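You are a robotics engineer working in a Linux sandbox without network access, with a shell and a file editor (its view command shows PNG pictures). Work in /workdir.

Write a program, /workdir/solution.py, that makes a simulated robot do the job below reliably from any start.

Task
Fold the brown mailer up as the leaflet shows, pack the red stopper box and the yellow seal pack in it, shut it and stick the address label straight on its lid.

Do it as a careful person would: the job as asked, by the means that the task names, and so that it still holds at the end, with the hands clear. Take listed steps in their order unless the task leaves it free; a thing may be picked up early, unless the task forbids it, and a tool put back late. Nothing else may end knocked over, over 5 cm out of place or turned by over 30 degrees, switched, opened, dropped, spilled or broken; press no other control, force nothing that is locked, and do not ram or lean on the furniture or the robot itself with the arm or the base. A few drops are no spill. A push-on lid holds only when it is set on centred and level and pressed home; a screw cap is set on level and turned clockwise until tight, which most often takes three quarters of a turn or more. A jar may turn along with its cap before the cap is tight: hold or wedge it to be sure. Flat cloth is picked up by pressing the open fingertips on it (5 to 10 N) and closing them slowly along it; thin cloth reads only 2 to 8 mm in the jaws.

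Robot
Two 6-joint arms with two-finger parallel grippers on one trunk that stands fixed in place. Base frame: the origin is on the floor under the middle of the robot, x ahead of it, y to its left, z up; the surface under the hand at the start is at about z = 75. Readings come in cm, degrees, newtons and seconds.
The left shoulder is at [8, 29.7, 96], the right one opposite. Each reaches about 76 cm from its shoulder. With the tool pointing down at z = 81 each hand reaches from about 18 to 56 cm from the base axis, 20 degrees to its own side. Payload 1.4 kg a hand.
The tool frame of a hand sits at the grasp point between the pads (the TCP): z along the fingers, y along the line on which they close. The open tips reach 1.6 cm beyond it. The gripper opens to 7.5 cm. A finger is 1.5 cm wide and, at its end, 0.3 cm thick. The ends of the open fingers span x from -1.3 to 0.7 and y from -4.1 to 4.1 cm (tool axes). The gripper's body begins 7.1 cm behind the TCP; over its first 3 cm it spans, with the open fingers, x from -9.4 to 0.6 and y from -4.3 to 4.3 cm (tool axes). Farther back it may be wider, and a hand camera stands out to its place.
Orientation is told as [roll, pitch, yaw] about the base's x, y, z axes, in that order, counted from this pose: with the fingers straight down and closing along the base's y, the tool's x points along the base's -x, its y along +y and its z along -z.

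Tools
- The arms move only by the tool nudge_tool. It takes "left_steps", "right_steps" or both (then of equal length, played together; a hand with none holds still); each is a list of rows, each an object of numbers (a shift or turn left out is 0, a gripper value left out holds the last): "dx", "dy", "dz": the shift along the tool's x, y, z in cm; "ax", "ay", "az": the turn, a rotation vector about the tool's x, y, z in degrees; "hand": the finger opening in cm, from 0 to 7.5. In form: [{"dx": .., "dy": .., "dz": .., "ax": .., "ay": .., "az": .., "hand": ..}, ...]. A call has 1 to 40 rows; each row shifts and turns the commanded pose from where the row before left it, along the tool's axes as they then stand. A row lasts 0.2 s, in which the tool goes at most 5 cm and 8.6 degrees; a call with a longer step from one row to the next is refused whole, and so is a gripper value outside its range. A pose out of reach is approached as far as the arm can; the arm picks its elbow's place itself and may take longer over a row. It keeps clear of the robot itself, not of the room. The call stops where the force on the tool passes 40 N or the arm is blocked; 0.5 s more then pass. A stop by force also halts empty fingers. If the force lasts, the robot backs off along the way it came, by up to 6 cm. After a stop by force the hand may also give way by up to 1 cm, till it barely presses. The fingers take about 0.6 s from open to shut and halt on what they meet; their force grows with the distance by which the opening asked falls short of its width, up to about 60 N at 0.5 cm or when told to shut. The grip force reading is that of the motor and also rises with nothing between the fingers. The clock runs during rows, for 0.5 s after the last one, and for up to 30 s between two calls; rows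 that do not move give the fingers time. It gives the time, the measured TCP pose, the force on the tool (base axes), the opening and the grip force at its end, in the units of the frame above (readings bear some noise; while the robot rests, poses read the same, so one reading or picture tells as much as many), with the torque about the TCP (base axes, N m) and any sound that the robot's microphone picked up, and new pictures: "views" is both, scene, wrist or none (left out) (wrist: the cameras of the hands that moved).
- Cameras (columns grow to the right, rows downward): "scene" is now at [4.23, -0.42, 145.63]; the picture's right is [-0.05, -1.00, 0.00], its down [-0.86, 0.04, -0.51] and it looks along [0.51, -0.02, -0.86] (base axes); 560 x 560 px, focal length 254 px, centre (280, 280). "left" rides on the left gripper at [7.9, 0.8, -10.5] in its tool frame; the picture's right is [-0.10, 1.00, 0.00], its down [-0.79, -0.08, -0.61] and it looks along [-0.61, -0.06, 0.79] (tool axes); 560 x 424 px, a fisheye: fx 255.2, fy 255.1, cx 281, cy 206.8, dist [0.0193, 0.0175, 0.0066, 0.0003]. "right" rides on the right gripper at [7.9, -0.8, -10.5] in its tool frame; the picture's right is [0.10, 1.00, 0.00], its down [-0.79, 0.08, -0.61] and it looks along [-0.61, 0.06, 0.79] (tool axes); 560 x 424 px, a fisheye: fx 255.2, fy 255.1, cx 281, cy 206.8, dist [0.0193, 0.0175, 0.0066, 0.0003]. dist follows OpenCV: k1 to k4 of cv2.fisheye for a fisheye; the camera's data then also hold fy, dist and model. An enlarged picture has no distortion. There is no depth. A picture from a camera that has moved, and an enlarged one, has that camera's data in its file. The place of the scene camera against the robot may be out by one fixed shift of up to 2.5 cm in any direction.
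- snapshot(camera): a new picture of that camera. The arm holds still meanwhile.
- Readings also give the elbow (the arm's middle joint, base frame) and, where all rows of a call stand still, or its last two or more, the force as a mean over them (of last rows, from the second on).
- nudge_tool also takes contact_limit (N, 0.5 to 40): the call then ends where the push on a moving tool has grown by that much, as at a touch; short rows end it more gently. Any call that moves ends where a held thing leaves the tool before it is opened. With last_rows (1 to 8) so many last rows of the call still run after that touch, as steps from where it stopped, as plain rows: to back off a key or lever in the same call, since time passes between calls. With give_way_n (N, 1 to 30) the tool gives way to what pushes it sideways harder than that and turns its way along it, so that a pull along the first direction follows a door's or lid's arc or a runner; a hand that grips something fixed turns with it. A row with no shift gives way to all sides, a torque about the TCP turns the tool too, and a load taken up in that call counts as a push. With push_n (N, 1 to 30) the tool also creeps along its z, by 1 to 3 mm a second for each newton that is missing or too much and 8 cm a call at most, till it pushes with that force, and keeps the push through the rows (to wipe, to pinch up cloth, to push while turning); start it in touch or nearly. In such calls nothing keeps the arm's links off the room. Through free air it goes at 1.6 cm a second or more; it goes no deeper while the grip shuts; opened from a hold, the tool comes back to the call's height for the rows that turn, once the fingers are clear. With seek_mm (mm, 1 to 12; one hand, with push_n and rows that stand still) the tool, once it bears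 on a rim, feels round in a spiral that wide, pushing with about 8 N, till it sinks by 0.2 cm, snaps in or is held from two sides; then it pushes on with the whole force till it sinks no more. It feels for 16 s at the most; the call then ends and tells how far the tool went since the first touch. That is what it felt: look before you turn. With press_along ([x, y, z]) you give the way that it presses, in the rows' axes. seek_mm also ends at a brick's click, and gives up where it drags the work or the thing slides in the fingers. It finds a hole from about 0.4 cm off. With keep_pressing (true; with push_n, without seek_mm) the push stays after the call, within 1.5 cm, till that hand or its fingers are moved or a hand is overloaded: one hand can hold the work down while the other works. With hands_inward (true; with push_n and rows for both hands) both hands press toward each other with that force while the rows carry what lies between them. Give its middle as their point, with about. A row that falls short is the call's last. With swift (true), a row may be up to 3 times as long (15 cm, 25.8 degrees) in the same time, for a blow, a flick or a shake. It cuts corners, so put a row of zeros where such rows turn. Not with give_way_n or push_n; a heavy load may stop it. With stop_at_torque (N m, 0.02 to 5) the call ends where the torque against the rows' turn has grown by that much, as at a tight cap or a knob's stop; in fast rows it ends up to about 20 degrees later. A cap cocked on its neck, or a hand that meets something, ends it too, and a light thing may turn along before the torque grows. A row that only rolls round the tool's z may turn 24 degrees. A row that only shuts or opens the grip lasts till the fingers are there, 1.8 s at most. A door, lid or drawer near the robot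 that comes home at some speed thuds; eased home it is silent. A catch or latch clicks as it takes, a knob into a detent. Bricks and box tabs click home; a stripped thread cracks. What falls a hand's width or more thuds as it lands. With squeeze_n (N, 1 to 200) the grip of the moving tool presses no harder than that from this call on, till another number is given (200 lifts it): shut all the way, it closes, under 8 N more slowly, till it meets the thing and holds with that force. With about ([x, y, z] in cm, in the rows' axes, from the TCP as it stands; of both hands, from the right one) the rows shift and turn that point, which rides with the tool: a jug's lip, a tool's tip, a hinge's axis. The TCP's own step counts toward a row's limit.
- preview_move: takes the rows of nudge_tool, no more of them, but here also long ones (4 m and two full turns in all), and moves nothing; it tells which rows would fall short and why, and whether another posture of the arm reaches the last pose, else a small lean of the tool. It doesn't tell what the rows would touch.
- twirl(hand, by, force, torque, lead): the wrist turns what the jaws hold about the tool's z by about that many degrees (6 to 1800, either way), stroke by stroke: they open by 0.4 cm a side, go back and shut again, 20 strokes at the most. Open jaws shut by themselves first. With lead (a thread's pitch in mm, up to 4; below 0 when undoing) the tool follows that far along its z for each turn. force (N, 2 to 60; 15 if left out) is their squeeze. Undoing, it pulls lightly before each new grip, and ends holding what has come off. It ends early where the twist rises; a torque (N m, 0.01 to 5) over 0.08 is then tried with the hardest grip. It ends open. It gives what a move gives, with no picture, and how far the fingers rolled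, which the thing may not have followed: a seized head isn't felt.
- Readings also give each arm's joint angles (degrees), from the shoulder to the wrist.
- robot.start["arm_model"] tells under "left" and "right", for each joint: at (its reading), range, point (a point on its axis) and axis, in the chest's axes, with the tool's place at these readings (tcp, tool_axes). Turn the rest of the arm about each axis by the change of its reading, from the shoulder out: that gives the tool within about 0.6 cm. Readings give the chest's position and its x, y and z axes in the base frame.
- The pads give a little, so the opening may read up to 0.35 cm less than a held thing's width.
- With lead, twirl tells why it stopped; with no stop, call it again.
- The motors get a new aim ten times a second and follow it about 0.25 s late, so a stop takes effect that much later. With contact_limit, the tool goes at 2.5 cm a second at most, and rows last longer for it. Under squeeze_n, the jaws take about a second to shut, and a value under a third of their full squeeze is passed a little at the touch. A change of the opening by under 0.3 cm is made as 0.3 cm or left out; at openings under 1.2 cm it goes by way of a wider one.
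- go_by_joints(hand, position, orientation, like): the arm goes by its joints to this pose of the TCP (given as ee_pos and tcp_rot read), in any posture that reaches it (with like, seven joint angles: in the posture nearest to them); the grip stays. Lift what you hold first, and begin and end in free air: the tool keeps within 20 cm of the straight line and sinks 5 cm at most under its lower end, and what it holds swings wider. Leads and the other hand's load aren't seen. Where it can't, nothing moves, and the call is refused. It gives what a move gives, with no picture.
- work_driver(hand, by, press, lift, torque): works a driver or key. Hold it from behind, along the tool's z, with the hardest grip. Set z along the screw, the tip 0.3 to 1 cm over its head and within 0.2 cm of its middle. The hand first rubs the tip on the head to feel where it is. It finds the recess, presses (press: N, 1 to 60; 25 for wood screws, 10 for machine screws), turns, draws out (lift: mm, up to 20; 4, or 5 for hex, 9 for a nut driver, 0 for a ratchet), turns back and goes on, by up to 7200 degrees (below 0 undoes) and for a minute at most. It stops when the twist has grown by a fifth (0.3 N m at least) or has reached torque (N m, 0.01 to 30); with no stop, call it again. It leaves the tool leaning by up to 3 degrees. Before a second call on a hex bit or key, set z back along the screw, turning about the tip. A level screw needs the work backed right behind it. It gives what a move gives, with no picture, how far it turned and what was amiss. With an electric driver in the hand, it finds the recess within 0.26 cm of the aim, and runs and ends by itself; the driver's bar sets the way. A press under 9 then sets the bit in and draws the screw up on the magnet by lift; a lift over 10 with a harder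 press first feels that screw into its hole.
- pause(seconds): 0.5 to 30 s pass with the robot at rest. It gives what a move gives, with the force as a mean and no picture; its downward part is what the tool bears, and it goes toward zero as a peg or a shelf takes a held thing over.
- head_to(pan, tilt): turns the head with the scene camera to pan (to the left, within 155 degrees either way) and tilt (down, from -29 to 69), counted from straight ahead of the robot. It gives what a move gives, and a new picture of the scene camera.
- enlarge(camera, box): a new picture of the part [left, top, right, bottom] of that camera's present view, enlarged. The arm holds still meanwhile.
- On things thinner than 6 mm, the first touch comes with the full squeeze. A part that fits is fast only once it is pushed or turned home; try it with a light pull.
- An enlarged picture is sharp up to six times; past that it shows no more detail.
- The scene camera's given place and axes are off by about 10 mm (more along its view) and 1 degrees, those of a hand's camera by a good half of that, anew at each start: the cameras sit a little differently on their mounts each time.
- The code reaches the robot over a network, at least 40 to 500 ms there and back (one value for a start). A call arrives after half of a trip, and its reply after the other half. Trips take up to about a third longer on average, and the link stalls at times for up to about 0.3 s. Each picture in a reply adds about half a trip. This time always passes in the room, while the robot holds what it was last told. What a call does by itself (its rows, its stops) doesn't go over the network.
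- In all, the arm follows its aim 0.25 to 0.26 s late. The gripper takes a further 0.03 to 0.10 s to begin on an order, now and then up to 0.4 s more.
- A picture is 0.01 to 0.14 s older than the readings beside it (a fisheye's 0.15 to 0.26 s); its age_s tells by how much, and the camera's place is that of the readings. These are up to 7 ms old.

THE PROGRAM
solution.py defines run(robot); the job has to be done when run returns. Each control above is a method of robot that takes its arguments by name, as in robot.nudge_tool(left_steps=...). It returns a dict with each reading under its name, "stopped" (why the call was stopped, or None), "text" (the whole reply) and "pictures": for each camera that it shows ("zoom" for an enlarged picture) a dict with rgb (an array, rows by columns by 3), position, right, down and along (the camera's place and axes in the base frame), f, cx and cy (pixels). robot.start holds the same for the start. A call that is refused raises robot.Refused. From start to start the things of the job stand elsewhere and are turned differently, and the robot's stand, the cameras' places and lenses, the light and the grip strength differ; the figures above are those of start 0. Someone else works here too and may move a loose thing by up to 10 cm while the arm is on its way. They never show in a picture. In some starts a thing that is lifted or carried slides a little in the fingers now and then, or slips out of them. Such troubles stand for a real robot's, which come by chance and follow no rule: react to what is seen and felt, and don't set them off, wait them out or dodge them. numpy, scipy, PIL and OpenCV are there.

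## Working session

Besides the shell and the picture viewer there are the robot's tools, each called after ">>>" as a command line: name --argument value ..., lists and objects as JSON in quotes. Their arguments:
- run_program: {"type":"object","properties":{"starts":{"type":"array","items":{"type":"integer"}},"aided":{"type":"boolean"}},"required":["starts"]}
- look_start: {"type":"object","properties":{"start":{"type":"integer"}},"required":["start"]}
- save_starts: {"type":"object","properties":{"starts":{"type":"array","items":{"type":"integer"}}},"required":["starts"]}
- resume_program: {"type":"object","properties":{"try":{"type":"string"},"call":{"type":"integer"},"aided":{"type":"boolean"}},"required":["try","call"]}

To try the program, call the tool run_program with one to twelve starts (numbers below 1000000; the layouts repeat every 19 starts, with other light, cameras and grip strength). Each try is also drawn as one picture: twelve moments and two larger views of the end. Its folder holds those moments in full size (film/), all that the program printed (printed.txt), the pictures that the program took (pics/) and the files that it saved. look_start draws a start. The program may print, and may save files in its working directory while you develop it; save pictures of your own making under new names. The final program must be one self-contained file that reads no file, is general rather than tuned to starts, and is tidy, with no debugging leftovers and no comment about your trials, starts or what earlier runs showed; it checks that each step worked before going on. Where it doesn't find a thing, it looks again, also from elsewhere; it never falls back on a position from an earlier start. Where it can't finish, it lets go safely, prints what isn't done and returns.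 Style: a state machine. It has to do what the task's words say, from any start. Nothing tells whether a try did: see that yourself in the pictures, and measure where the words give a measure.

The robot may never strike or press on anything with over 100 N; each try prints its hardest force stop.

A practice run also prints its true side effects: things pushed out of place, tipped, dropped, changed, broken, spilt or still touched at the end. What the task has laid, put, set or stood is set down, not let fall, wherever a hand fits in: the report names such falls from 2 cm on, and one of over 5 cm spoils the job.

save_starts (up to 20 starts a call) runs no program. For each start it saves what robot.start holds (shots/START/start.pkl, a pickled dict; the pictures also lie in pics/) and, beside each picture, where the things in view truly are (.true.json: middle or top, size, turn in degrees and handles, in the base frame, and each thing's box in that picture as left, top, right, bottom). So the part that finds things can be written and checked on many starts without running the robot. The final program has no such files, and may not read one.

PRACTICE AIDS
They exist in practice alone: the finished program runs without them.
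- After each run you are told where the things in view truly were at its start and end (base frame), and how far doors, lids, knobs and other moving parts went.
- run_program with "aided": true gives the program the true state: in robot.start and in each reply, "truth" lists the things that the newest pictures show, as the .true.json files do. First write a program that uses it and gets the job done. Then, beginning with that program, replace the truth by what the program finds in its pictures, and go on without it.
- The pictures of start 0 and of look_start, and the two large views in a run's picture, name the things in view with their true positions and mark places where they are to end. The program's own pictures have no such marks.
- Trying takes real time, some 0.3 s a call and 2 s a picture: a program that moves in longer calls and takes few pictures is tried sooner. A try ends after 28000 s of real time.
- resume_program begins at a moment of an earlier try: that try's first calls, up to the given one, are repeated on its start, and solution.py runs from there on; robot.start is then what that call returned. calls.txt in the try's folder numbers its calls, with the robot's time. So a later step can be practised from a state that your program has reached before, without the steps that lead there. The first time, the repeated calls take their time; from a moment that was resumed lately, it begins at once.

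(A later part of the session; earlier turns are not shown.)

```bash
cd /workdir/dev; ls; ls fin; wc -l fin/*.py f2.py; cat fin/a_core.py
```

```text
blank.png
build.py
core.py
dry.py
e1.py
e2.py
e3.py
e4.py
exp0.py
f1.py
f2.py
f2_corner.py
f2_run31.py
f2_twohand.py
feas.py
fin
fitg.py
fitg2.py
fitk.py
flt.sh
fp.py
geom.py
guard.py
lay.py
lg.sh
ls.sh
mc.sh
mcs.py
mk.py
mk1.py
mont.py
rd.py
rect.py
rooms.pkl
s1.py
s2.py
sh.sh
sh2.sh
sim.py
t.sh
t3.py
t4.py
t_kin.py
tabs.py
top.py
vis.py
vt.py
vtest.py
wd.py
x1.py
x2.py
x3.py
a_core.py
b_shape.py
c_arms.py
d_plan.py
e_eyes.py
z_dev.py
  304 fin/a_core.py
  235 fin/b_shape.py
  132 fin/c_arms.py
  140 fin/d_plan.py
  234 fin/e_eyes.py
   34 fin/z_dev.py
  310 f2.py
 1389 total
"""Fold the mailer, pack it, shut it and label it."""
import functools
import itertools
import re
from collections import Counter, namedtuple

import cv2
import numpy as np
from scipy import ndimage
from scipy.optimize import least_squares
from scipy.spatial import cKDTree
from scipy.spatial.distance import cdist
from scipy.spatial.transform import Rotation
from scipy.special import expit


class Trouble(Exception):
    """A step did not go as it should."""


Pose = namedtuple("Pose", "p R opening", defaults=(None,))

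SIDE = {"left": 1, "right": -1}
OTHER = {"left": "right", "right": "left"}
DOWN = np.diag([-1.0, 1.0, -1.0])
EX, EY, EZ = np.eye(3)


def vec(*a):
    return np.array(a, float)


def unit(v):
    return np.asarray(v, float) / np.linalg.norm(v)


def turn(axis, degrees):
    return cv2.Rodrigues(np.asarray(axis, float) * np.radians(degrees))[0]


def rotvec(R):
    return Rotation.from_matrix(R).as_rotvec(degrees=True)


def from_rotvec(v):
    return Rotation.from_rotvec(v, degrees=True).as_matrix()


def from_rpy(rpy):
    return Rotation.from_euler("xyz", rpy, degrees=True).as_matrix() @ DOWN


def heading(v):
    return np.degrees(np.arctan2(v[1], v[0]))


def wrap(a):
    return (a + 180.0) % 360.0 - 180.0


def axes(z, x):
    """Tool axes with the fingers along z and the tool's x as near to x as can be."""
    z = unit(z)
    x = unit(np.asarray(x, float) - z * np.dot(x, z))
    return np.column_stack([x, np.cross(z, x), z])


JOINT_LOW = vec(-148, -88, 2, -88, 2, -118)
JOINT_HIGH = vec(173, 118, 175, 88, 178, 118)


def joints_for(hand, p, R):
    """Joint angles that put the TCP at p with axes R, and the least room (degrees) to a limit."""
    s = SIDE[hand]
    w = p - 16.63 * R[:, 2] - 4.4 * R[:, 0] - vec(6, 30 * s, 96)
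    az = np.arctan2(w[1], w[0])
    radial, lateral = vec(np.cos(az), np.sin(az), 0), vec(-np.sin(az), np.cos(az), 0)
    z = R[:, 2]
    q6 = np.arccos(np.clip(-s * z @ lateral, -1, 1))
    pitch = np.arctan2(z @ radial, z[2]) % (2 * np.pi)
    x0 = radial * np.cos(pitch) - EZ * np.sin(pitch)
    q7 = s * np.arctan2(-np.cross(x0, R[:, 0]) @ z, x0 @ R[:, 0])
    r, h = w @ radial - 2 - 7.4 * np.sin(pitch), w[2] - 7.4 * np.cos(pitch)
    upper, fore, bend = 26.4, np.hypot(24.5, 6), np.arctan2(6, 24.5)
    d = np.hypot(r, h)
    c = (d * d - upper ** 2 - fore ** 2) / (2 * upper * fore)
    elbow = np.arccos(np.clip(c, -1, 1))
    q2 = np.arctan2(r, h) - np.arctan2(fore * np.sin(elbow), upper + fore * np.cos(elbow))
    q4 = elbow + bend
    q = np.degrees([-s * az, q2, q4, pitch - q2 - q4, q6, q7])
    room = min((q - JOINT_LOW).min(), (JOINT_HIGH - q).min(), (upper + fore - d) * 10)
    return q, room


def chain(hand, q):
    """Points on and axes of the six joints, and the TCP's place and axes."""
    s = SIDE[hand]
    steps = (vec(6, 30 * s, 96), vec(2, 0, 0), vec(0, 0, 26.4), vec(-6, 0, 24.5), vec(0, 0, 7.4), vec(0, 0, 0))
    hinges = (-s * EZ, EY, EY, EY, -s * EX, EY)
    p, R, points, dirs = np.zeros(3), np.eye(3), [], []
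    for step, hinge, angle in zip(steps, hinges, q):
        p = p + R @ step
        points.append(p)
        dirs.append(R @ hinge)
        R = R @ turn(hinge, angle)
    return np.array(points), np.array(dirs), p + R @ vec(4.4, -16.63 * s, 0), R @ axes(-s * EY, EX)


def joint_axes(hand, pose):
    return chain(hand, joints_for(hand, pose.p, pose.R)[0])[1]


STIFFNESS = vec(80, 80, 80, 10, 10, 10)


def pushing(hand, pose, force, point):
    """The pose to ask for, so that the soft arm stands at pose and pushes with force at point."""
    q, _ = joints_for(hand, pose.p, pose.R)
    points, dirs, p0, R0 = chain(hand, q)
    torque = np.cross(dirs, (point - points) / 100) @ force
    _, _, p1, R1 = chain(hand, q + np.degrees(torque / STIFFNESS))
    return Pose(pose.p + p1 - p0, R1 @ R0.T @ pose.R, pose.opening)


def swung(pose, centre, T):
    return Pose(centre + T @ (pose.p - centre), T @ pose.R, pose.opening)


def shifted(pose, shift):
    return pose._replace(p=pose.p + shift)


def opened(pose, opening):
    return pose._replace(opening=opening)


def backed(pose, distance):
    return shifted(pose, -distance * pose.R[:, 2])


TABLE = 75.0
DECK = (13.5, 84.0)
CARD = 0.25
TIP = vec(0, 0, 1.6)


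def rectangle(u0, u1, v0, v1):
    return [(u0, v0), (u1, v0), (u1, v1), (u0, v1)]


def cut_out():
    """The blank's panels: parent, a point on the crease, its axis and the outline (u to the lid, v to the left)."""
    tuck = [(25.24, 8.25), (29.6, 8.25), (31.15, 7.6), (31.8, 6.05)]
    ear = [(6.45, 9.48), (6.45, 14.75), (6.8, 15.1), (11.4, 15.1), (12.8, 12.65), (13, 9.48)]
    wing = [(13.5, 8.7), (14.1, 10.7), (15.3, 12.2), (16.9, 13.7), (18.6, 14.85), (22.4, 14.85), (24.55, 8.7)]
    panels = {
        "base": (None, (0, 0), EX, rectangle(-6.15, 6.15, -9.83, 9.83)),
        "front wall": ("base", (-6.15, 0), EY, rectangle(-13.15, -6.15, -9.48, 9.48)),
        "back wall": ("base", (6.15, 0), -EY, rectangle(6.15, 13.23, -9.48, 9.48)),
        "lid": ("back wall", (13.23, 0), -EY, rectangle(13.23, 25.24, -8.7, 8.7)),
        "tuck flap": ("lid", (25.24, 0), -EY, tuck + [(u, -v) for u, v in tuck[::-1]]),
    }
    for hand, s in SIDE.items():
        for name, parent, v0, outline in (
                ("front ear", "front wall", 9.48, [(-u, v) for u, v in ear]),
                ("back ear", "back wall", 9.48, ear),
                ("lid wing", "lid", 8.7, wing),
                ("outer wall", "base", 9.83, rectangle(-6.27, 6.27, 9.83, 16.92)),
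                ("wall top", hand + " outer wall", 16.92, rectangle(-5.85, 5.85, 16.92, 17.6)),
                ("inner wall", hand + " wall top", 17.6, [(-5.85, 17.6), (5.85, 17.6), (5.55, 24.35), (-5.55, 24.35)])):
            panels[f"{hand} {name}"] = (parent, (0, s * v0), s * EX, [(u, s * v) for u, v in outline])
    return {name: (parent, vec(*point, 0), axis, np.c_[outline, np.zeros(len(outline))])
            for name, (parent, point, axis, outline) in panels.items()}


PANELS = cut_out()


def fill(outline, step=1.2):
    """Points all over a flat outline."""
    low, high = outline.min(0), outline.max(0)
    grid = [(u, v, 0) for u in np.arange(low[0], high[0], step) for v in np.arange(low[1], high[1], step)]
    shape = outline[:, :2].astype(np.float32)
    inside = [p for p in grid if cv2.pointPolygonTest(shape, (float(p[0]), float(p[1])), False) > 0]
    rim = [np.linspace(a, b, int(np.linalg.norm(b - a) / step) + 2) for a, b in zip(outline, np.roll(outline, -1, 0))]
    return np.vstack([np.reshape(inside, (-1, 3))] + rim)


FILLED = {name: fill(panel[3]) for name, panel in PANELS.items()}


def placements(origin, M, angles):
    """For each panel, the turn and shift that take it from the flat blank into the room."""
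    placed = {"base": (M, origin + M[:, 2] * CARD / 2)}
    for name, (parent, point, axis, _) in list(PANELS.items())[1:]:
        R, t = placed[parent]
        bend = turn(axis, angles.get(name, 0))
        placed[name] = (R @ bend, t + R @ (point - bend @ point))
    return placed


def block_points(centre, yaw, size):
    """Points on the top and the sides of a block that stands on the table."""
    a, b, height = size
    top = fill(np.c_[rectangle(-a / 2, a / 2, -b / 2, b / 2), np.zeros(4)], 1.5)
    rim = top[(np.abs(top[:, 0]) > a / 2 - 0.01) | (np.abs(top[:, 1]) > b / 2 - 0.01)]
    points = np.vstack([top + EZ * height] + [rim + EZ * z for z in np.arange(1, height - 0.5, 1.5)])
    return points @ turn(EZ, yaw).T + vec(*centre[:2], TABLE)


@functools.lru_cache(maxsize=None)
def hand_balls(opening):
    """Balls (x, y, z, radius in tool axes) that cover the fingers, the body and the camera."""
    balls = []
    for s in (1, -1):
        for z, thick in ((1.2, 0.3), (0, 0.6), (-1.5, 0.9), (-3.2, 1.6), (-5, 2.4), (-7, 2.8)):
            radius = max(0.5, thick / 2)
            for x in np.linspace(0.6 - radius, z - 2.2 + radius, int((2.8 - z) / (1.6 * radius)) + 1):
                balls.append((x, s * (opening + thick) / 2, z, radius))
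    balls += [(x, y, -9, 1.9) for x in np.linspace(-7.8, -1, 4) for y in (-2.8, 0, 2.8)]
    balls += [(-4.4, 0, z, 3.3) for z in (-12, -15)]
    balls += [(2, 0, -11, 1), (4, 0, -11, 1), (6, 0, -11, 1), (8.8, 0, -11.6, 2.6)]
    return np.array(balls)


def arm_balls(hand, q, opening):
    """Centres and radii of balls that cover the hand, the wrist and the arm, in this order."""
    points, _, p, R = chain(hand, q)
    balls = hand_balls(round(opening, 1))
    links = [np.linspace(points[5], points[3], 3), np.linspace(points[3], points[2], 7)[1:],
             np.linspace(points[2], points[1], 7)[1:]]
    centres = np.vstack([p + balls[:, :3] @ R.T] + links)
    return centres, np.r_[balls[:, 3], [3.8] * 3, [3.7] * 12]


def pose_balls(hand, pose):
    return arm_balls(hand, joints_for(hand, pose.p, pose.R)[0], pose.opening or 0)


def gap(a, b):
    """The least distance between two sets of balls."""
    return (cdist(a[0], b[0]) - a[1][:, None] - b[1]).min()


def own_room(centres, radii, hand):
    """How far an arm's balls keep from the robot's deck, its shoulder and its own upper arm."""
    moving, size = centres[:-6], radii[:-6]
    dx, dz = moving[:, 0] - DECK[0], moving[:, 2] - DECK[1]
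    deck = np.hypot(np.maximum(dx, 0), np.maximum(dz, 0)) + np.minimum(np.maximum(dx, dz), 0) - size
    fixed = np.vstack([centres[-6:], vec(6, 30 * SIDE[hand], 88)])
    arm = cdist(moving[:-6], fixed).min(1) - size[:-6] - 3.7
    return min(deck.min() - 2.5, arm.min() - 1)


class Obstacles:
    """What one arm has to keep clear of."""

    def __init__(self, hand, points, other_arm):
        self.hand, self.tree, self.other_arm = hand, cKDTree(points), other_arm

    def room(self, q, opening):
        centres, radii = arm_balls(self.hand, q, opening)
        things = (self.tree.query(centres, distance_upper_bound=12)[0] - radii).min()
        table = (centres[:, 2] - radii).min() - TABLE
        arms = gap((centres, radii), self.other_arm) - 1.5
        return min(things, table, arms, own_room(centres, radii, self.hand), 8)

    def route(self, start, goal, opening, want=3.0):
        """Joint angles to pass on the way from start to goal, and by how much the route is too tight."""
        ends = [(q, chain(self.hand, q), self.room(q, opening)) for q in (start, goal)]

        def pinch(a, b, give_up):
            worst = 0
            steps = np.linspace(a, b, int(np.abs(b - a).max() / 4) + 3)
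            for q in steps[np.argsort(np.abs(np.linspace(-1, 1, len(steps))))]:
                need = min([want] + [room - 0.3 + np.abs(q - end).max() / 12 for end, _, room in ends])
                worst = max(worst, need - self.room(q, opening))
                if worst >= give_up:
                    break
            return worst

        best, least = [start, goal], pinch(start, goal, np.inf)
        chance = np.random.default_rng(0)
        for attempt in range(150):
            if least <= 0:
                break
            spread = 4 + attempt / 8
            vias = []
            for _, (_, _, p, R), _ in ends:
                shift = chance.normal(0, spread / 2, 3) + vec(0, SIDE[self.hand] * 0.4, 0.7) * spread
                q, room = joints_for(self.hand, p + shift - R[:, 2] * chance.uniform(0, spread), R)
                if room > 4 and chance.random() < 0.75:
                    vias.append(q)
            if len(vias) < 2 and attempt % 2:
                middle = np.mean([start, goal], 0) + chance.normal(0, 2 * spread, 6)
                vias = [np.clip(middle, JOINT_LOW + 8, JOINT_HIGH - 8)]
            route, worst = [start] + vias + [goal], 0
            for a, b in zip(route, route[1:]):
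                worst = max(worst, pinch(a, b, least))
                if worst >= least:
                    break
            else:
                best, least = route, worst
        return best, least
```

```bash
cd /workdir/dev; cat fin/b_shape.py fin/c_arms.py
```

```text
NAMES = list(PANELS)
CHAINS = {"base": []}
for _name in NAMES[1:]:
    CHAINS[_name] = CHAINS[PANELS[_name][0]] + [_name]


def panel_map(scale=10):
    """Which panel lies at each place of the flat blank."""
    labels = np.full((80 * scale, 80 * scale), -1, np.int8)
    for i, name in enumerate(NAMES):
        cv2.fillPoly(labels, [np.round((PANELS[name][3][:, 1::-1] + 40) * scale).astype(np.int32)], i)
    return labels


def rim_samples(step=0.6):
    """Points along the panels' outlines: the panel, the place, and the directions along and out of the rim."""
    rows = []
    for i, name in enumerate(NAMES):
        outline = PANELS[name][3]
        for a, b in zip(outline, np.roll(outline, -1, 0)):
            along = unit(b - a)
            out = np.cross(along, EZ) * np.sign(np.cross(along, EZ) @ (a - outline.mean(0)))
            count = max(1, round(np.linalg.norm(b - a) / step))
            rows += [np.r_[i, a + (b - a) * (k + 0.5) / count, along, out] for k in range(count)]
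    rows = np.array(rows)
    return rows[:, 0].astype(int), rows[:, 1:4], rows[:, 4:7], rows[:, 7:]


PANEL_MAP = panel_map()
RIM = rim_samples()


class View:
    """A picture, with the camera's place put right."""

    def __init__(self, picture, fix, arms=None, tint=None):
        R, shift = fix
        self.picture, self.arms = picture, arms
        self.position = R @ np.array(picture["position"]) + shift
        self.axes = R @ np.column_stack([picture["right"], picture["down"], picture["along"]])
        self.f, self.centre = picture["f"], vec(picture["cx"] - 0.5, picture["cy"] - 0.5)
        self.logs = np.log(cv2.GaussianBlur(picture["rgb"].astype(np.float32), (0, 0), 0.8) + 6)
        self.light, hues = self.logs.mean(2), -np.diff(self.logs)
        self.tint = self.tint_of(hues) if tint is None else tint
        self.hues = hues - self.tint[0]
        self.brown = self.hues.sum(2) / self.tint[1]

    def tint_of(self, hues):
        """The hue of the gray table, and how much warmer the card is."""
        hues = self.sample(hues, ground((25, -25), (65, 32), 0.5)).reshape(-1, 2)
        warm = hues.sum(1)
        card = warm > np.percentile(warm, 10) + 0.35
        gray = np.median(hues[~card], 0)
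        return gray, np.median(warm[card]) - gray.sum() if card.any() else 0.55

    def scale(self, point):
        """Pixels to the cm at a point."""
        return self.f / ((point - self.position) @ self.axes[:, 2])

    def project(self, points):
        local = (np.asarray(points, float) - self.position) @ self.axes
        if self.picture.get("model") != "fisheye":
            return local[..., :2] / local[..., 2:] * self.f + self.centre
        off_axis = np.linalg.norm(local[..., :2], axis=-1, keepdims=True) + 1e-9
        angle = np.arctan2(off_axis, local[..., 2:])
        angle *= np.polyval([*self.picture["dist"][::-1], 1], angle ** 2)
        return local[..., :2] / off_axis * angle * self.f + self.centre

    def at_height(self, pixels, z):
        flat = (np.asarray(pixels, float) - self.centre) / self.f
        rays = np.concatenate([flat, np.ones_like(flat[..., :1])], -1) @ self.axes.T
        return self.position + rays * (z - self.position[2]) / rays[..., 2:]

    def sample(self, image, points):
        pixels = self.project(points).astype(np.float32)
        return cv2.remap(image, pixels[..., 0], pixels[..., 1], cv2.INTER_LINEAR, borderMode=cv2.BORDER_REPLICATE)

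    def shows(self, points):
        """Which points lie in the picture and are not hidden by the arms."""
        pixels = self.project(points)
        inside = ((pixels > 4) & (pixels < np.array(self.light.shape[::-1]) - 5)).all(1)
        inside &= points[:, 0] > DECK[0] + 2.5 + (DECK[1] - points[:, 2]) / 7
        inside &= np.linalg.norm(pixels - self.centre, axis=1) < 1.05 * self.f if "dist" in self.picture else True
        centres, radii = self.arms[0] - self.position, self.arms[1]
        rays = points - self.position
        far = np.linalg.norm(rays, axis=1, keepdims=True)
        depth = rays / far @ centres.T
        hidden = ((centres ** 2).sum(1) - depth ** 2 < radii ** 2) & (depth < far + 1) & (depth > radii + 3)
        return inside & ~hidden.any(1)


class Shape:
    """The mailer in the room: the place and axes of its base and the angle of each crease."""

    def __init__(self, origin, M, angles):
        self.origin, self.M, self.angles = origin, M, dict(angles)
        placed = placements(origin, M, angles)
        self.R = np.array([placed[name][0] for name in NAMES])
        self.t = np.array([placed[name][1] for name in NAMES])

    def bent(self, changes):
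        return Shape(self.origin, self.M, {**self.angles, **changes})

    def first_hit(self, eye, points):
        """The first panel on the line of sight to each point (or -1), and how far before the point it lies."""
        start = np.einsum("kji,kj->ki", self.R, eye - self.t)[:, None]
        rays = (points - eye) @ self.R
        share = -start[..., 2] / np.where(np.abs(rays[..., 2]) < 1e-6, 1e-6, rays[..., 2])
        cells = np.clip((start[..., :2] + rays[..., :2] * share[..., None] + 40) * 10 + 0.5, 0, 799).astype(int)
        hit = PANEL_MAP[cells[..., 0], cells[..., 1]] == np.arange(len(NAMES))[:, None]
        share = np.where(hit, share, 9)
        before = (1 - share.min(0)) * np.linalg.norm(points - eye, axis=1)
        return np.where(hit.any(0), share.argmin(0), -1), before

    def edges(self, view):
        """The rim points that the picture should show: panel, place, direction across, and if on the outline."""
        panel = RIM[0]
        points, along, out = (np.einsum("nij,nj->ni", self.R[panel], x) for x in RIM[1:])
        points, normal = points + self.t[panel], self.R[panel, :, 2]
        across = np.cross(points - view.position, along)
        size = np.linalg.norm(across, axis=1, keepdims=True)
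        across *= np.where((across * out).sum(1, keepdims=True) < 0, -1, 1) / size
        next_to, cover = self.first_hit(view.position, points + across * 0.1)
        beside, gap = self.first_hit(view.position, points + across * 0.45)
        outline = beside < 0
        level = (np.abs((self.R[beside, :, 2] * normal).sum(1)) > 0.9) & (np.abs(gap) < 0.6)
        spread = size[:, 0] / np.linalg.norm(points - view.position, axis=1)
        keep = np.where(outline, next_to < 0, ~level & (cover < 0.5) & (gap < 0.5) & bool(self.angles))
        keep &= (np.arange(len(points)) * 0.618 % 1 < spread) & view.shows(points)
        points = points + across * (outline * np.abs((across * normal).sum(1)) * CARD / 2)[:, None]
        return panel[keep], points[keep], across[keep], outline[keep]

    def levers(self, panel, points, creases):
        """How the points move with a shift (cm) and a turn (degrees) of the whole, and with each crease."""
        moves = [np.broadcast_to(axis, points.shape) for axis in np.eye(3)]
        moves += [np.radians(np.cross(axis, points - self.origin)) for axis in np.eye(3)]
        for name in creases:
            i, (_, point, axis, _) = NAMES.index(name), PANELS[name]
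            rides = np.array([name in CHAINS[other] for other in NAMES])[panel, None]
            moves.append(rides * np.radians(np.cross(self.R[i] @ axis, points - self.R[i] @ point - self.t[i])))
        return np.stack(moves, 1)


def evidence(view, points, across, outline, reach):
    """Offsets across the expected edges, and how much the picture looks like such an edge at each."""
    offsets = np.arange(-reach - 0.1, reach + 0.11, 0.05)
    line = points[:, None] + across[:, None] * offsets[:, None]
    brown, light = np.clip(view.sample(view.brown, line), 0, 1.1), view.sample(view.light, line)
    step = np.clip((brown[:, :-4] - brown[:, 4:]) / 0.5, 0, 1.3) * np.clip(brown[:, :-4] / 0.5, 0, 1)
    shade = np.tanh(np.abs(light[:, :-4] - light[:, 4:]) / 0.25)
    shade *= np.clip(np.minimum(brown[:, :-4], brown[:, 4:]) / 0.3 - 1, 0, 1)
    return offsets[2:-2], np.where(outline[:, None], step, 0.7 * shade)


def support(view, shape, slack=0.15):
    """For each panel, the sum over its expected edge points of how well they are met, and their number."""
    panel, *edge = shape.edges(view)
    if not len(panel):
        return np.zeros((2, len(NAMES)))
    met = evidence(view, *edge, slack)[1].max(1)
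    return np.array([np.bincount(panel, weights, len(NAMES)) for weights in (np.minimum(met, 1), None)])


def refine(view, shape, doubt, loose, widths=(0.6, 0.4, 0.25, 0.15, 0.1)):
    """Pull the shape onto the picture's edges.

    doubt tells how far the base may be shifted and turned, loose how far each crease may be off.
    Gives the new shape and the doubt that is left, in the same order.
    """
    prior = 1 / np.square(np.r_[doubt, list(loose.values())] + 1e-4)
    moved, known = np.zeros(len(prior)), np.diag(prior)
    for width in widths:
        panel, points, across, outline = shape.edges(view)
        if len(panel) < 8:
            break
        J = np.einsum("nkj,nj->nk", shape.levers(panel, points, loose), across)
        offsets, met = evidence(view, points, across, outline, 0.2 + 2.5 * width)
        step = np.zeros(len(prior))
        for _ in range(6):
            pull = met ** 3 * np.exp(-0.5 * ((offsets - (J @ step)[:, None]) / width) ** 2)
            total = pull.sum(1) + 1e-9
            weight = total / (total + 0.8) / (0.25 + width) ** 2
            known = J.T * weight @ J + np.diag(prior)
            step = np.linalg.solve(known, J.T @ (weight * (pull @ offsets) / total) - prior * moved)
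        moved += step
        angles = {name: shape.angles.get(name, 0) + change for name, change in zip(loose, step[6:])}
        shape = Shape(shape.origin + step[:3], from_rotvec(step[3:6]) @ shape.M, {**shape.angles, **angles})
    return shape, np.sqrt(np.diag(np.linalg.inv(known)))


def locate(view, shape, reach, turns):
    """The shift along the table and the turn at which the shape's outline covers the most brown card."""
    cell = 0.5
    half = 36 + reach
    grid = ground(shape.origin[:2] - half, shape.origin[:2] + half, cell)
    brown = view.sample(view.brown, grid)
    field = np.clip(brown * 2.5 - 1.25, -1, 1) * view.shows(grid.reshape(-1, 3)).reshape(brown.shape)
    best, size = (-np.inf, shape), round(72 / cell)
    for angle in turns:
        turned = Shape(shape.origin, turn(EZ, angle) @ shape.M, shape.angles)
        mask = np.zeros((size, size), np.uint8)
        for name, R, t in zip(NAMES, turned.R, turned.t):
            shadow = view.at_height(view.project(PANELS[name][3] @ R.T + t), shape.origin[2]) - shape.origin
            cv2.fillPoly(mask, [np.round((shadow[:, 1::-1] + 36) / cell * 8).astype(np.int32)], 1, shift=3)
        template = 2.0 * mask - cv2.dilate(mask, np.ones((11, 11), np.uint8))
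        score = cv2.matchTemplate(field.astype(np.float32), template.astype(np.float32), cv2.TM_CCORR)
        shift = vec(*np.unravel_index(score.argmax(), score.shape)) * cell - reach
        worth = score.max() / np.abs(template).sum()
        if worth > best[0]:
            best = worth, Shape(shape.origin + vec(*shift, 0), turned.M, shape.angles)
    return best


def agreement(view, shape):
    met, count = support(view, shape).sum(1)
    return met - 0.3 * count


def fit(view, shape, ranges, reach=5):
    """The shape that suits the picture best: near the given one, with some creases free within ranges."""
    steady = {name: 1.5 for name, angle in shape.angles.items() if abs(angle) > 8}
    on_table = (1.5, 1.5, 0, 0, 0, 4)
    unsure = {**steady, **{name: (high - low) / 4 for name, (low, high) in ranges.items()}}
    starts = (shape, locate(view, shape, reach, range(-3 * reach, 3 * reach + 1, 3))[1])
    results = []
    for guess in starts:
        if results and np.linalg.norm(guess.origin - results[0][1].origin) < 0.5:
            break
        guess = Shape(*(lambda s: (s.origin, s.M))(refine(view, guess, on_table, unsure)[0]), shape.angles)
        for name, (low, high) in list(ranges.items()) * min(2, len(ranges)):
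            trials = [guess.bent({name: angle}) for angle in np.arange(low, high + 1, 2.5)]
            guess = max(trials, key=lambda s: agreement(view, s) - abs(s.angles[name] - shape.angles.get(name, 0)) / 20)
        guess, doubt = refine(view, guess, on_table, {**steady, **dict.fromkeys(ranges, 4)}, (0.25, 0.15, 0.1))
        results.append((agreement(view, guess), guess, doubt))
    return max(results, key=lambda result: result[0])
def parking(hand):
    return Pose(vec(22, 40 * SIDE[hand], 100), DOWN, 0)


class Arms:
    """The two arms. Poses are true ones: what the motors read is put right by skew and offset."""

    def __init__(self, robot):
        self.robot, self.now, self.clicks = robot, dict(robot.start), 0
        self.skew = {hand: np.zeros(6) for hand in SIDE}
        self.offset = {hand: np.zeros(3) for hand in SIDE}
        self.told = {hand: self.reading(hand) for hand in SIDE}

    def call(self, name, **arguments):
        try:
            reply = getattr(self.robot, name)(**arguments)
        except self.robot.Refused as refusal:
            raise Trouble(f"the robot refused a call: {refusal}") from refusal
        self.now.update(reply)
        self.clicks += "click" in str(reply.get("heard"))
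        return reply

    def reading(self, hand):
        return Pose(np.array(self.now[hand + "_ee_pos"], float), from_rpy(self.now[hand + "_tcp_rot"]))

    def opening(self, hand):
        return self.now[hand + "_opening"]

    def as_true(self, hand, pose, sign=1):
        twist = from_rotvec(sign * self.skew[hand] @ joint_axes(hand, pose))
        return Pose(pose.p + sign * self.offset[hand], twist @ pose.R, pose.opening)

    def as_read(self, hand, pose):
        return self.as_true(hand, pose, -1)

    def pose(self, hand):
        """Where the hand is."""
        return self.as_true(hand, self.reading(hand))

    def aim(self, hand):
        """Where the hand was last told to be."""
        return opened(self.as_true(hand, self.told[hand]), None)

    def point(self, hand, offset):
        """Where a point that rides with the tool is now."""
        pose = self.pose(hand)
        return pose.p + pose.R @ offset

    def balls(self, hand):
        return pose_balls(hand, opened(self.pose(hand), self.opening(hand)))

    def reaches(self, hand, pose, joints=4):
        """Whether the arm gets there with that many degrees to spare, and clear of the robot itself."""
        q, room = joints_for(hand, *self.as_read(hand, pose)[:2])
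        return room > joints and own_room(*arm_balls(hand, q, pose.opening or 0), hand) > 1

    def rows(self, ways, speed, spin):
        """The rows that lead through the poses, and for each row the pose that it heads for."""
        rows, legs, last = {hand: [] for hand in ways}, [], dict(self.told)
        for leg, goals in enumerate(zip(*ways.values())):
            steps = {hand: (goal.p - last[hand].p, rotvec(last[hand].R.T @ goal.R)) for hand, goal in zip(ways, goals)}
            count = int(np.ceil(max(max(1, np.linalg.norm(shift) / speed, np.linalg.norm(angle) / spin)
                                    for shift, angle in steps.values())))
            legs += [leg] * count
            for (hand, (shift, angle)), goal in zip(steps.items(), goals):
                for i in range(count):
                    R = last[hand].R @ from_rotvec(angle * i / count)
                    row = dict(zip(("dx", "dy", "dz", "ax", "ay", "az"), (np.r_[shift @ R, angle] / count).tolist()))
                    rows[hand].append(row if goal.opening is None else {**row, "hand": float(goal.opening)})
                last[hand] = goal
        return rows, legs

    def play(self, ways, speed, spin, options):
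        length = max(map(len, ways.values()))
        ways = {hand: way + way[-1:] * (length - len(way)) for hand, way in ways.items()}
        rows, legs = self.rows(ways, speed, spin)
        for first in range(0, len(legs), 40):
            steps = {hand + "_steps": rows[hand][first:first + 40] for hand in ways}
            reply = self.call("nudge_tool", **steps, **options)
            if any("out of reach" in key for key in reply):
                self.told.update({hand: self.reading(hand) for hand in ways})
                raise Trouble("a pose was out of reach")
            if reply["stopped"]:
                # A stop makes both hands' measured poses their commanded ones.
                meant, self.told = self.told, {hand: self.reading(hand) for hand in SIDE}
                row = re.search(r"row (\d+).*left the tool", reply["stopped"])
                if not row:
                    raise Trouble(reply["stopped"])
                leg = legs[min(first + max(int(row[1]) - 1, 0), len(legs) - 1)]
                rest = {hand: ways[hand][leg:] if hand in ways else [opened(meant[hand], None)] for hand in SIDE}
                return self.play(rest, speed, spin, {})
        self.told.update({hand: way[-1] for hand, way in ways.items()})

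    def move(self, ways, speed=3.0, spin=7.0, **options):
        """Take each hand through its poses, in rows of at most speed (cm) and spin (degrees)."""
        self.play({hand: [self.as_read(hand, pose) for pose in way] for hand, way in ways.items()}, speed, spin, options)

    def go(self, hand, *way, **options):
        self.move({hand: way}, **options)

    def grip(self, hand, opening, squeeze=200):
        """Move the fingers only."""
        self.play({hand: [opened(self.told[hand], opening)]}, 1, 1, {"squeeze_n": squeeze})

    def settle(self, hand, p, rounds=3):
        """Make up for the soft joints until the TCP stands at p. Gives by how much the aim lies off p."""
        for _ in range(rounds):
            error = p - self.pose(hand).p
            size = np.linalg.norm(error)
            if size < 0.25:
                break
            self.go(hand, shifted(self.aim(hand), 0.9 * error * min(1, 3 / size)), speed=0.6)
        return self.aim(hand).p - p

    def way_to(self, hand, pose, points):
        """Poses that lead through free air to pose, clear of the points and of the other arm."""
        goal, room = joints_for(hand, pose.p, pose.R)
        if room < -6:
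            raise Trouble(f"the {hand} hand cannot reach its place")
        start = joints_for(hand, *self.aim(hand)[:2])[0]
        opening = max(self.opening(hand) if pose.opening is None else pose.opening, 0)
        route, tight = Obstacles(hand, points, self.balls(OTHER[hand])).route(start, goal, opening)
        note("route", hand, len(route), round(tight, 1)) if tight > 0.3 or len(route) > 2 else 0
        way = []
        for a, b in zip(route, route[1:]):
            for count in itertools.count(max(1, int(np.abs(b - a).max() / 6))):
                leg = [Pose(*chain(hand, q)[2:], pose.opening) for q in np.linspace(a, b, count + 1)]
                if all(np.linalg.norm(m.p - n.p) < 2.95 and np.linalg.norm(rotvec(m.R.T @ n.R)) < 6.8
                       for m, n in zip(leg, leg[1:])):
                    break
            way += leg[1:]
        return way[:-1] + [pose]
```

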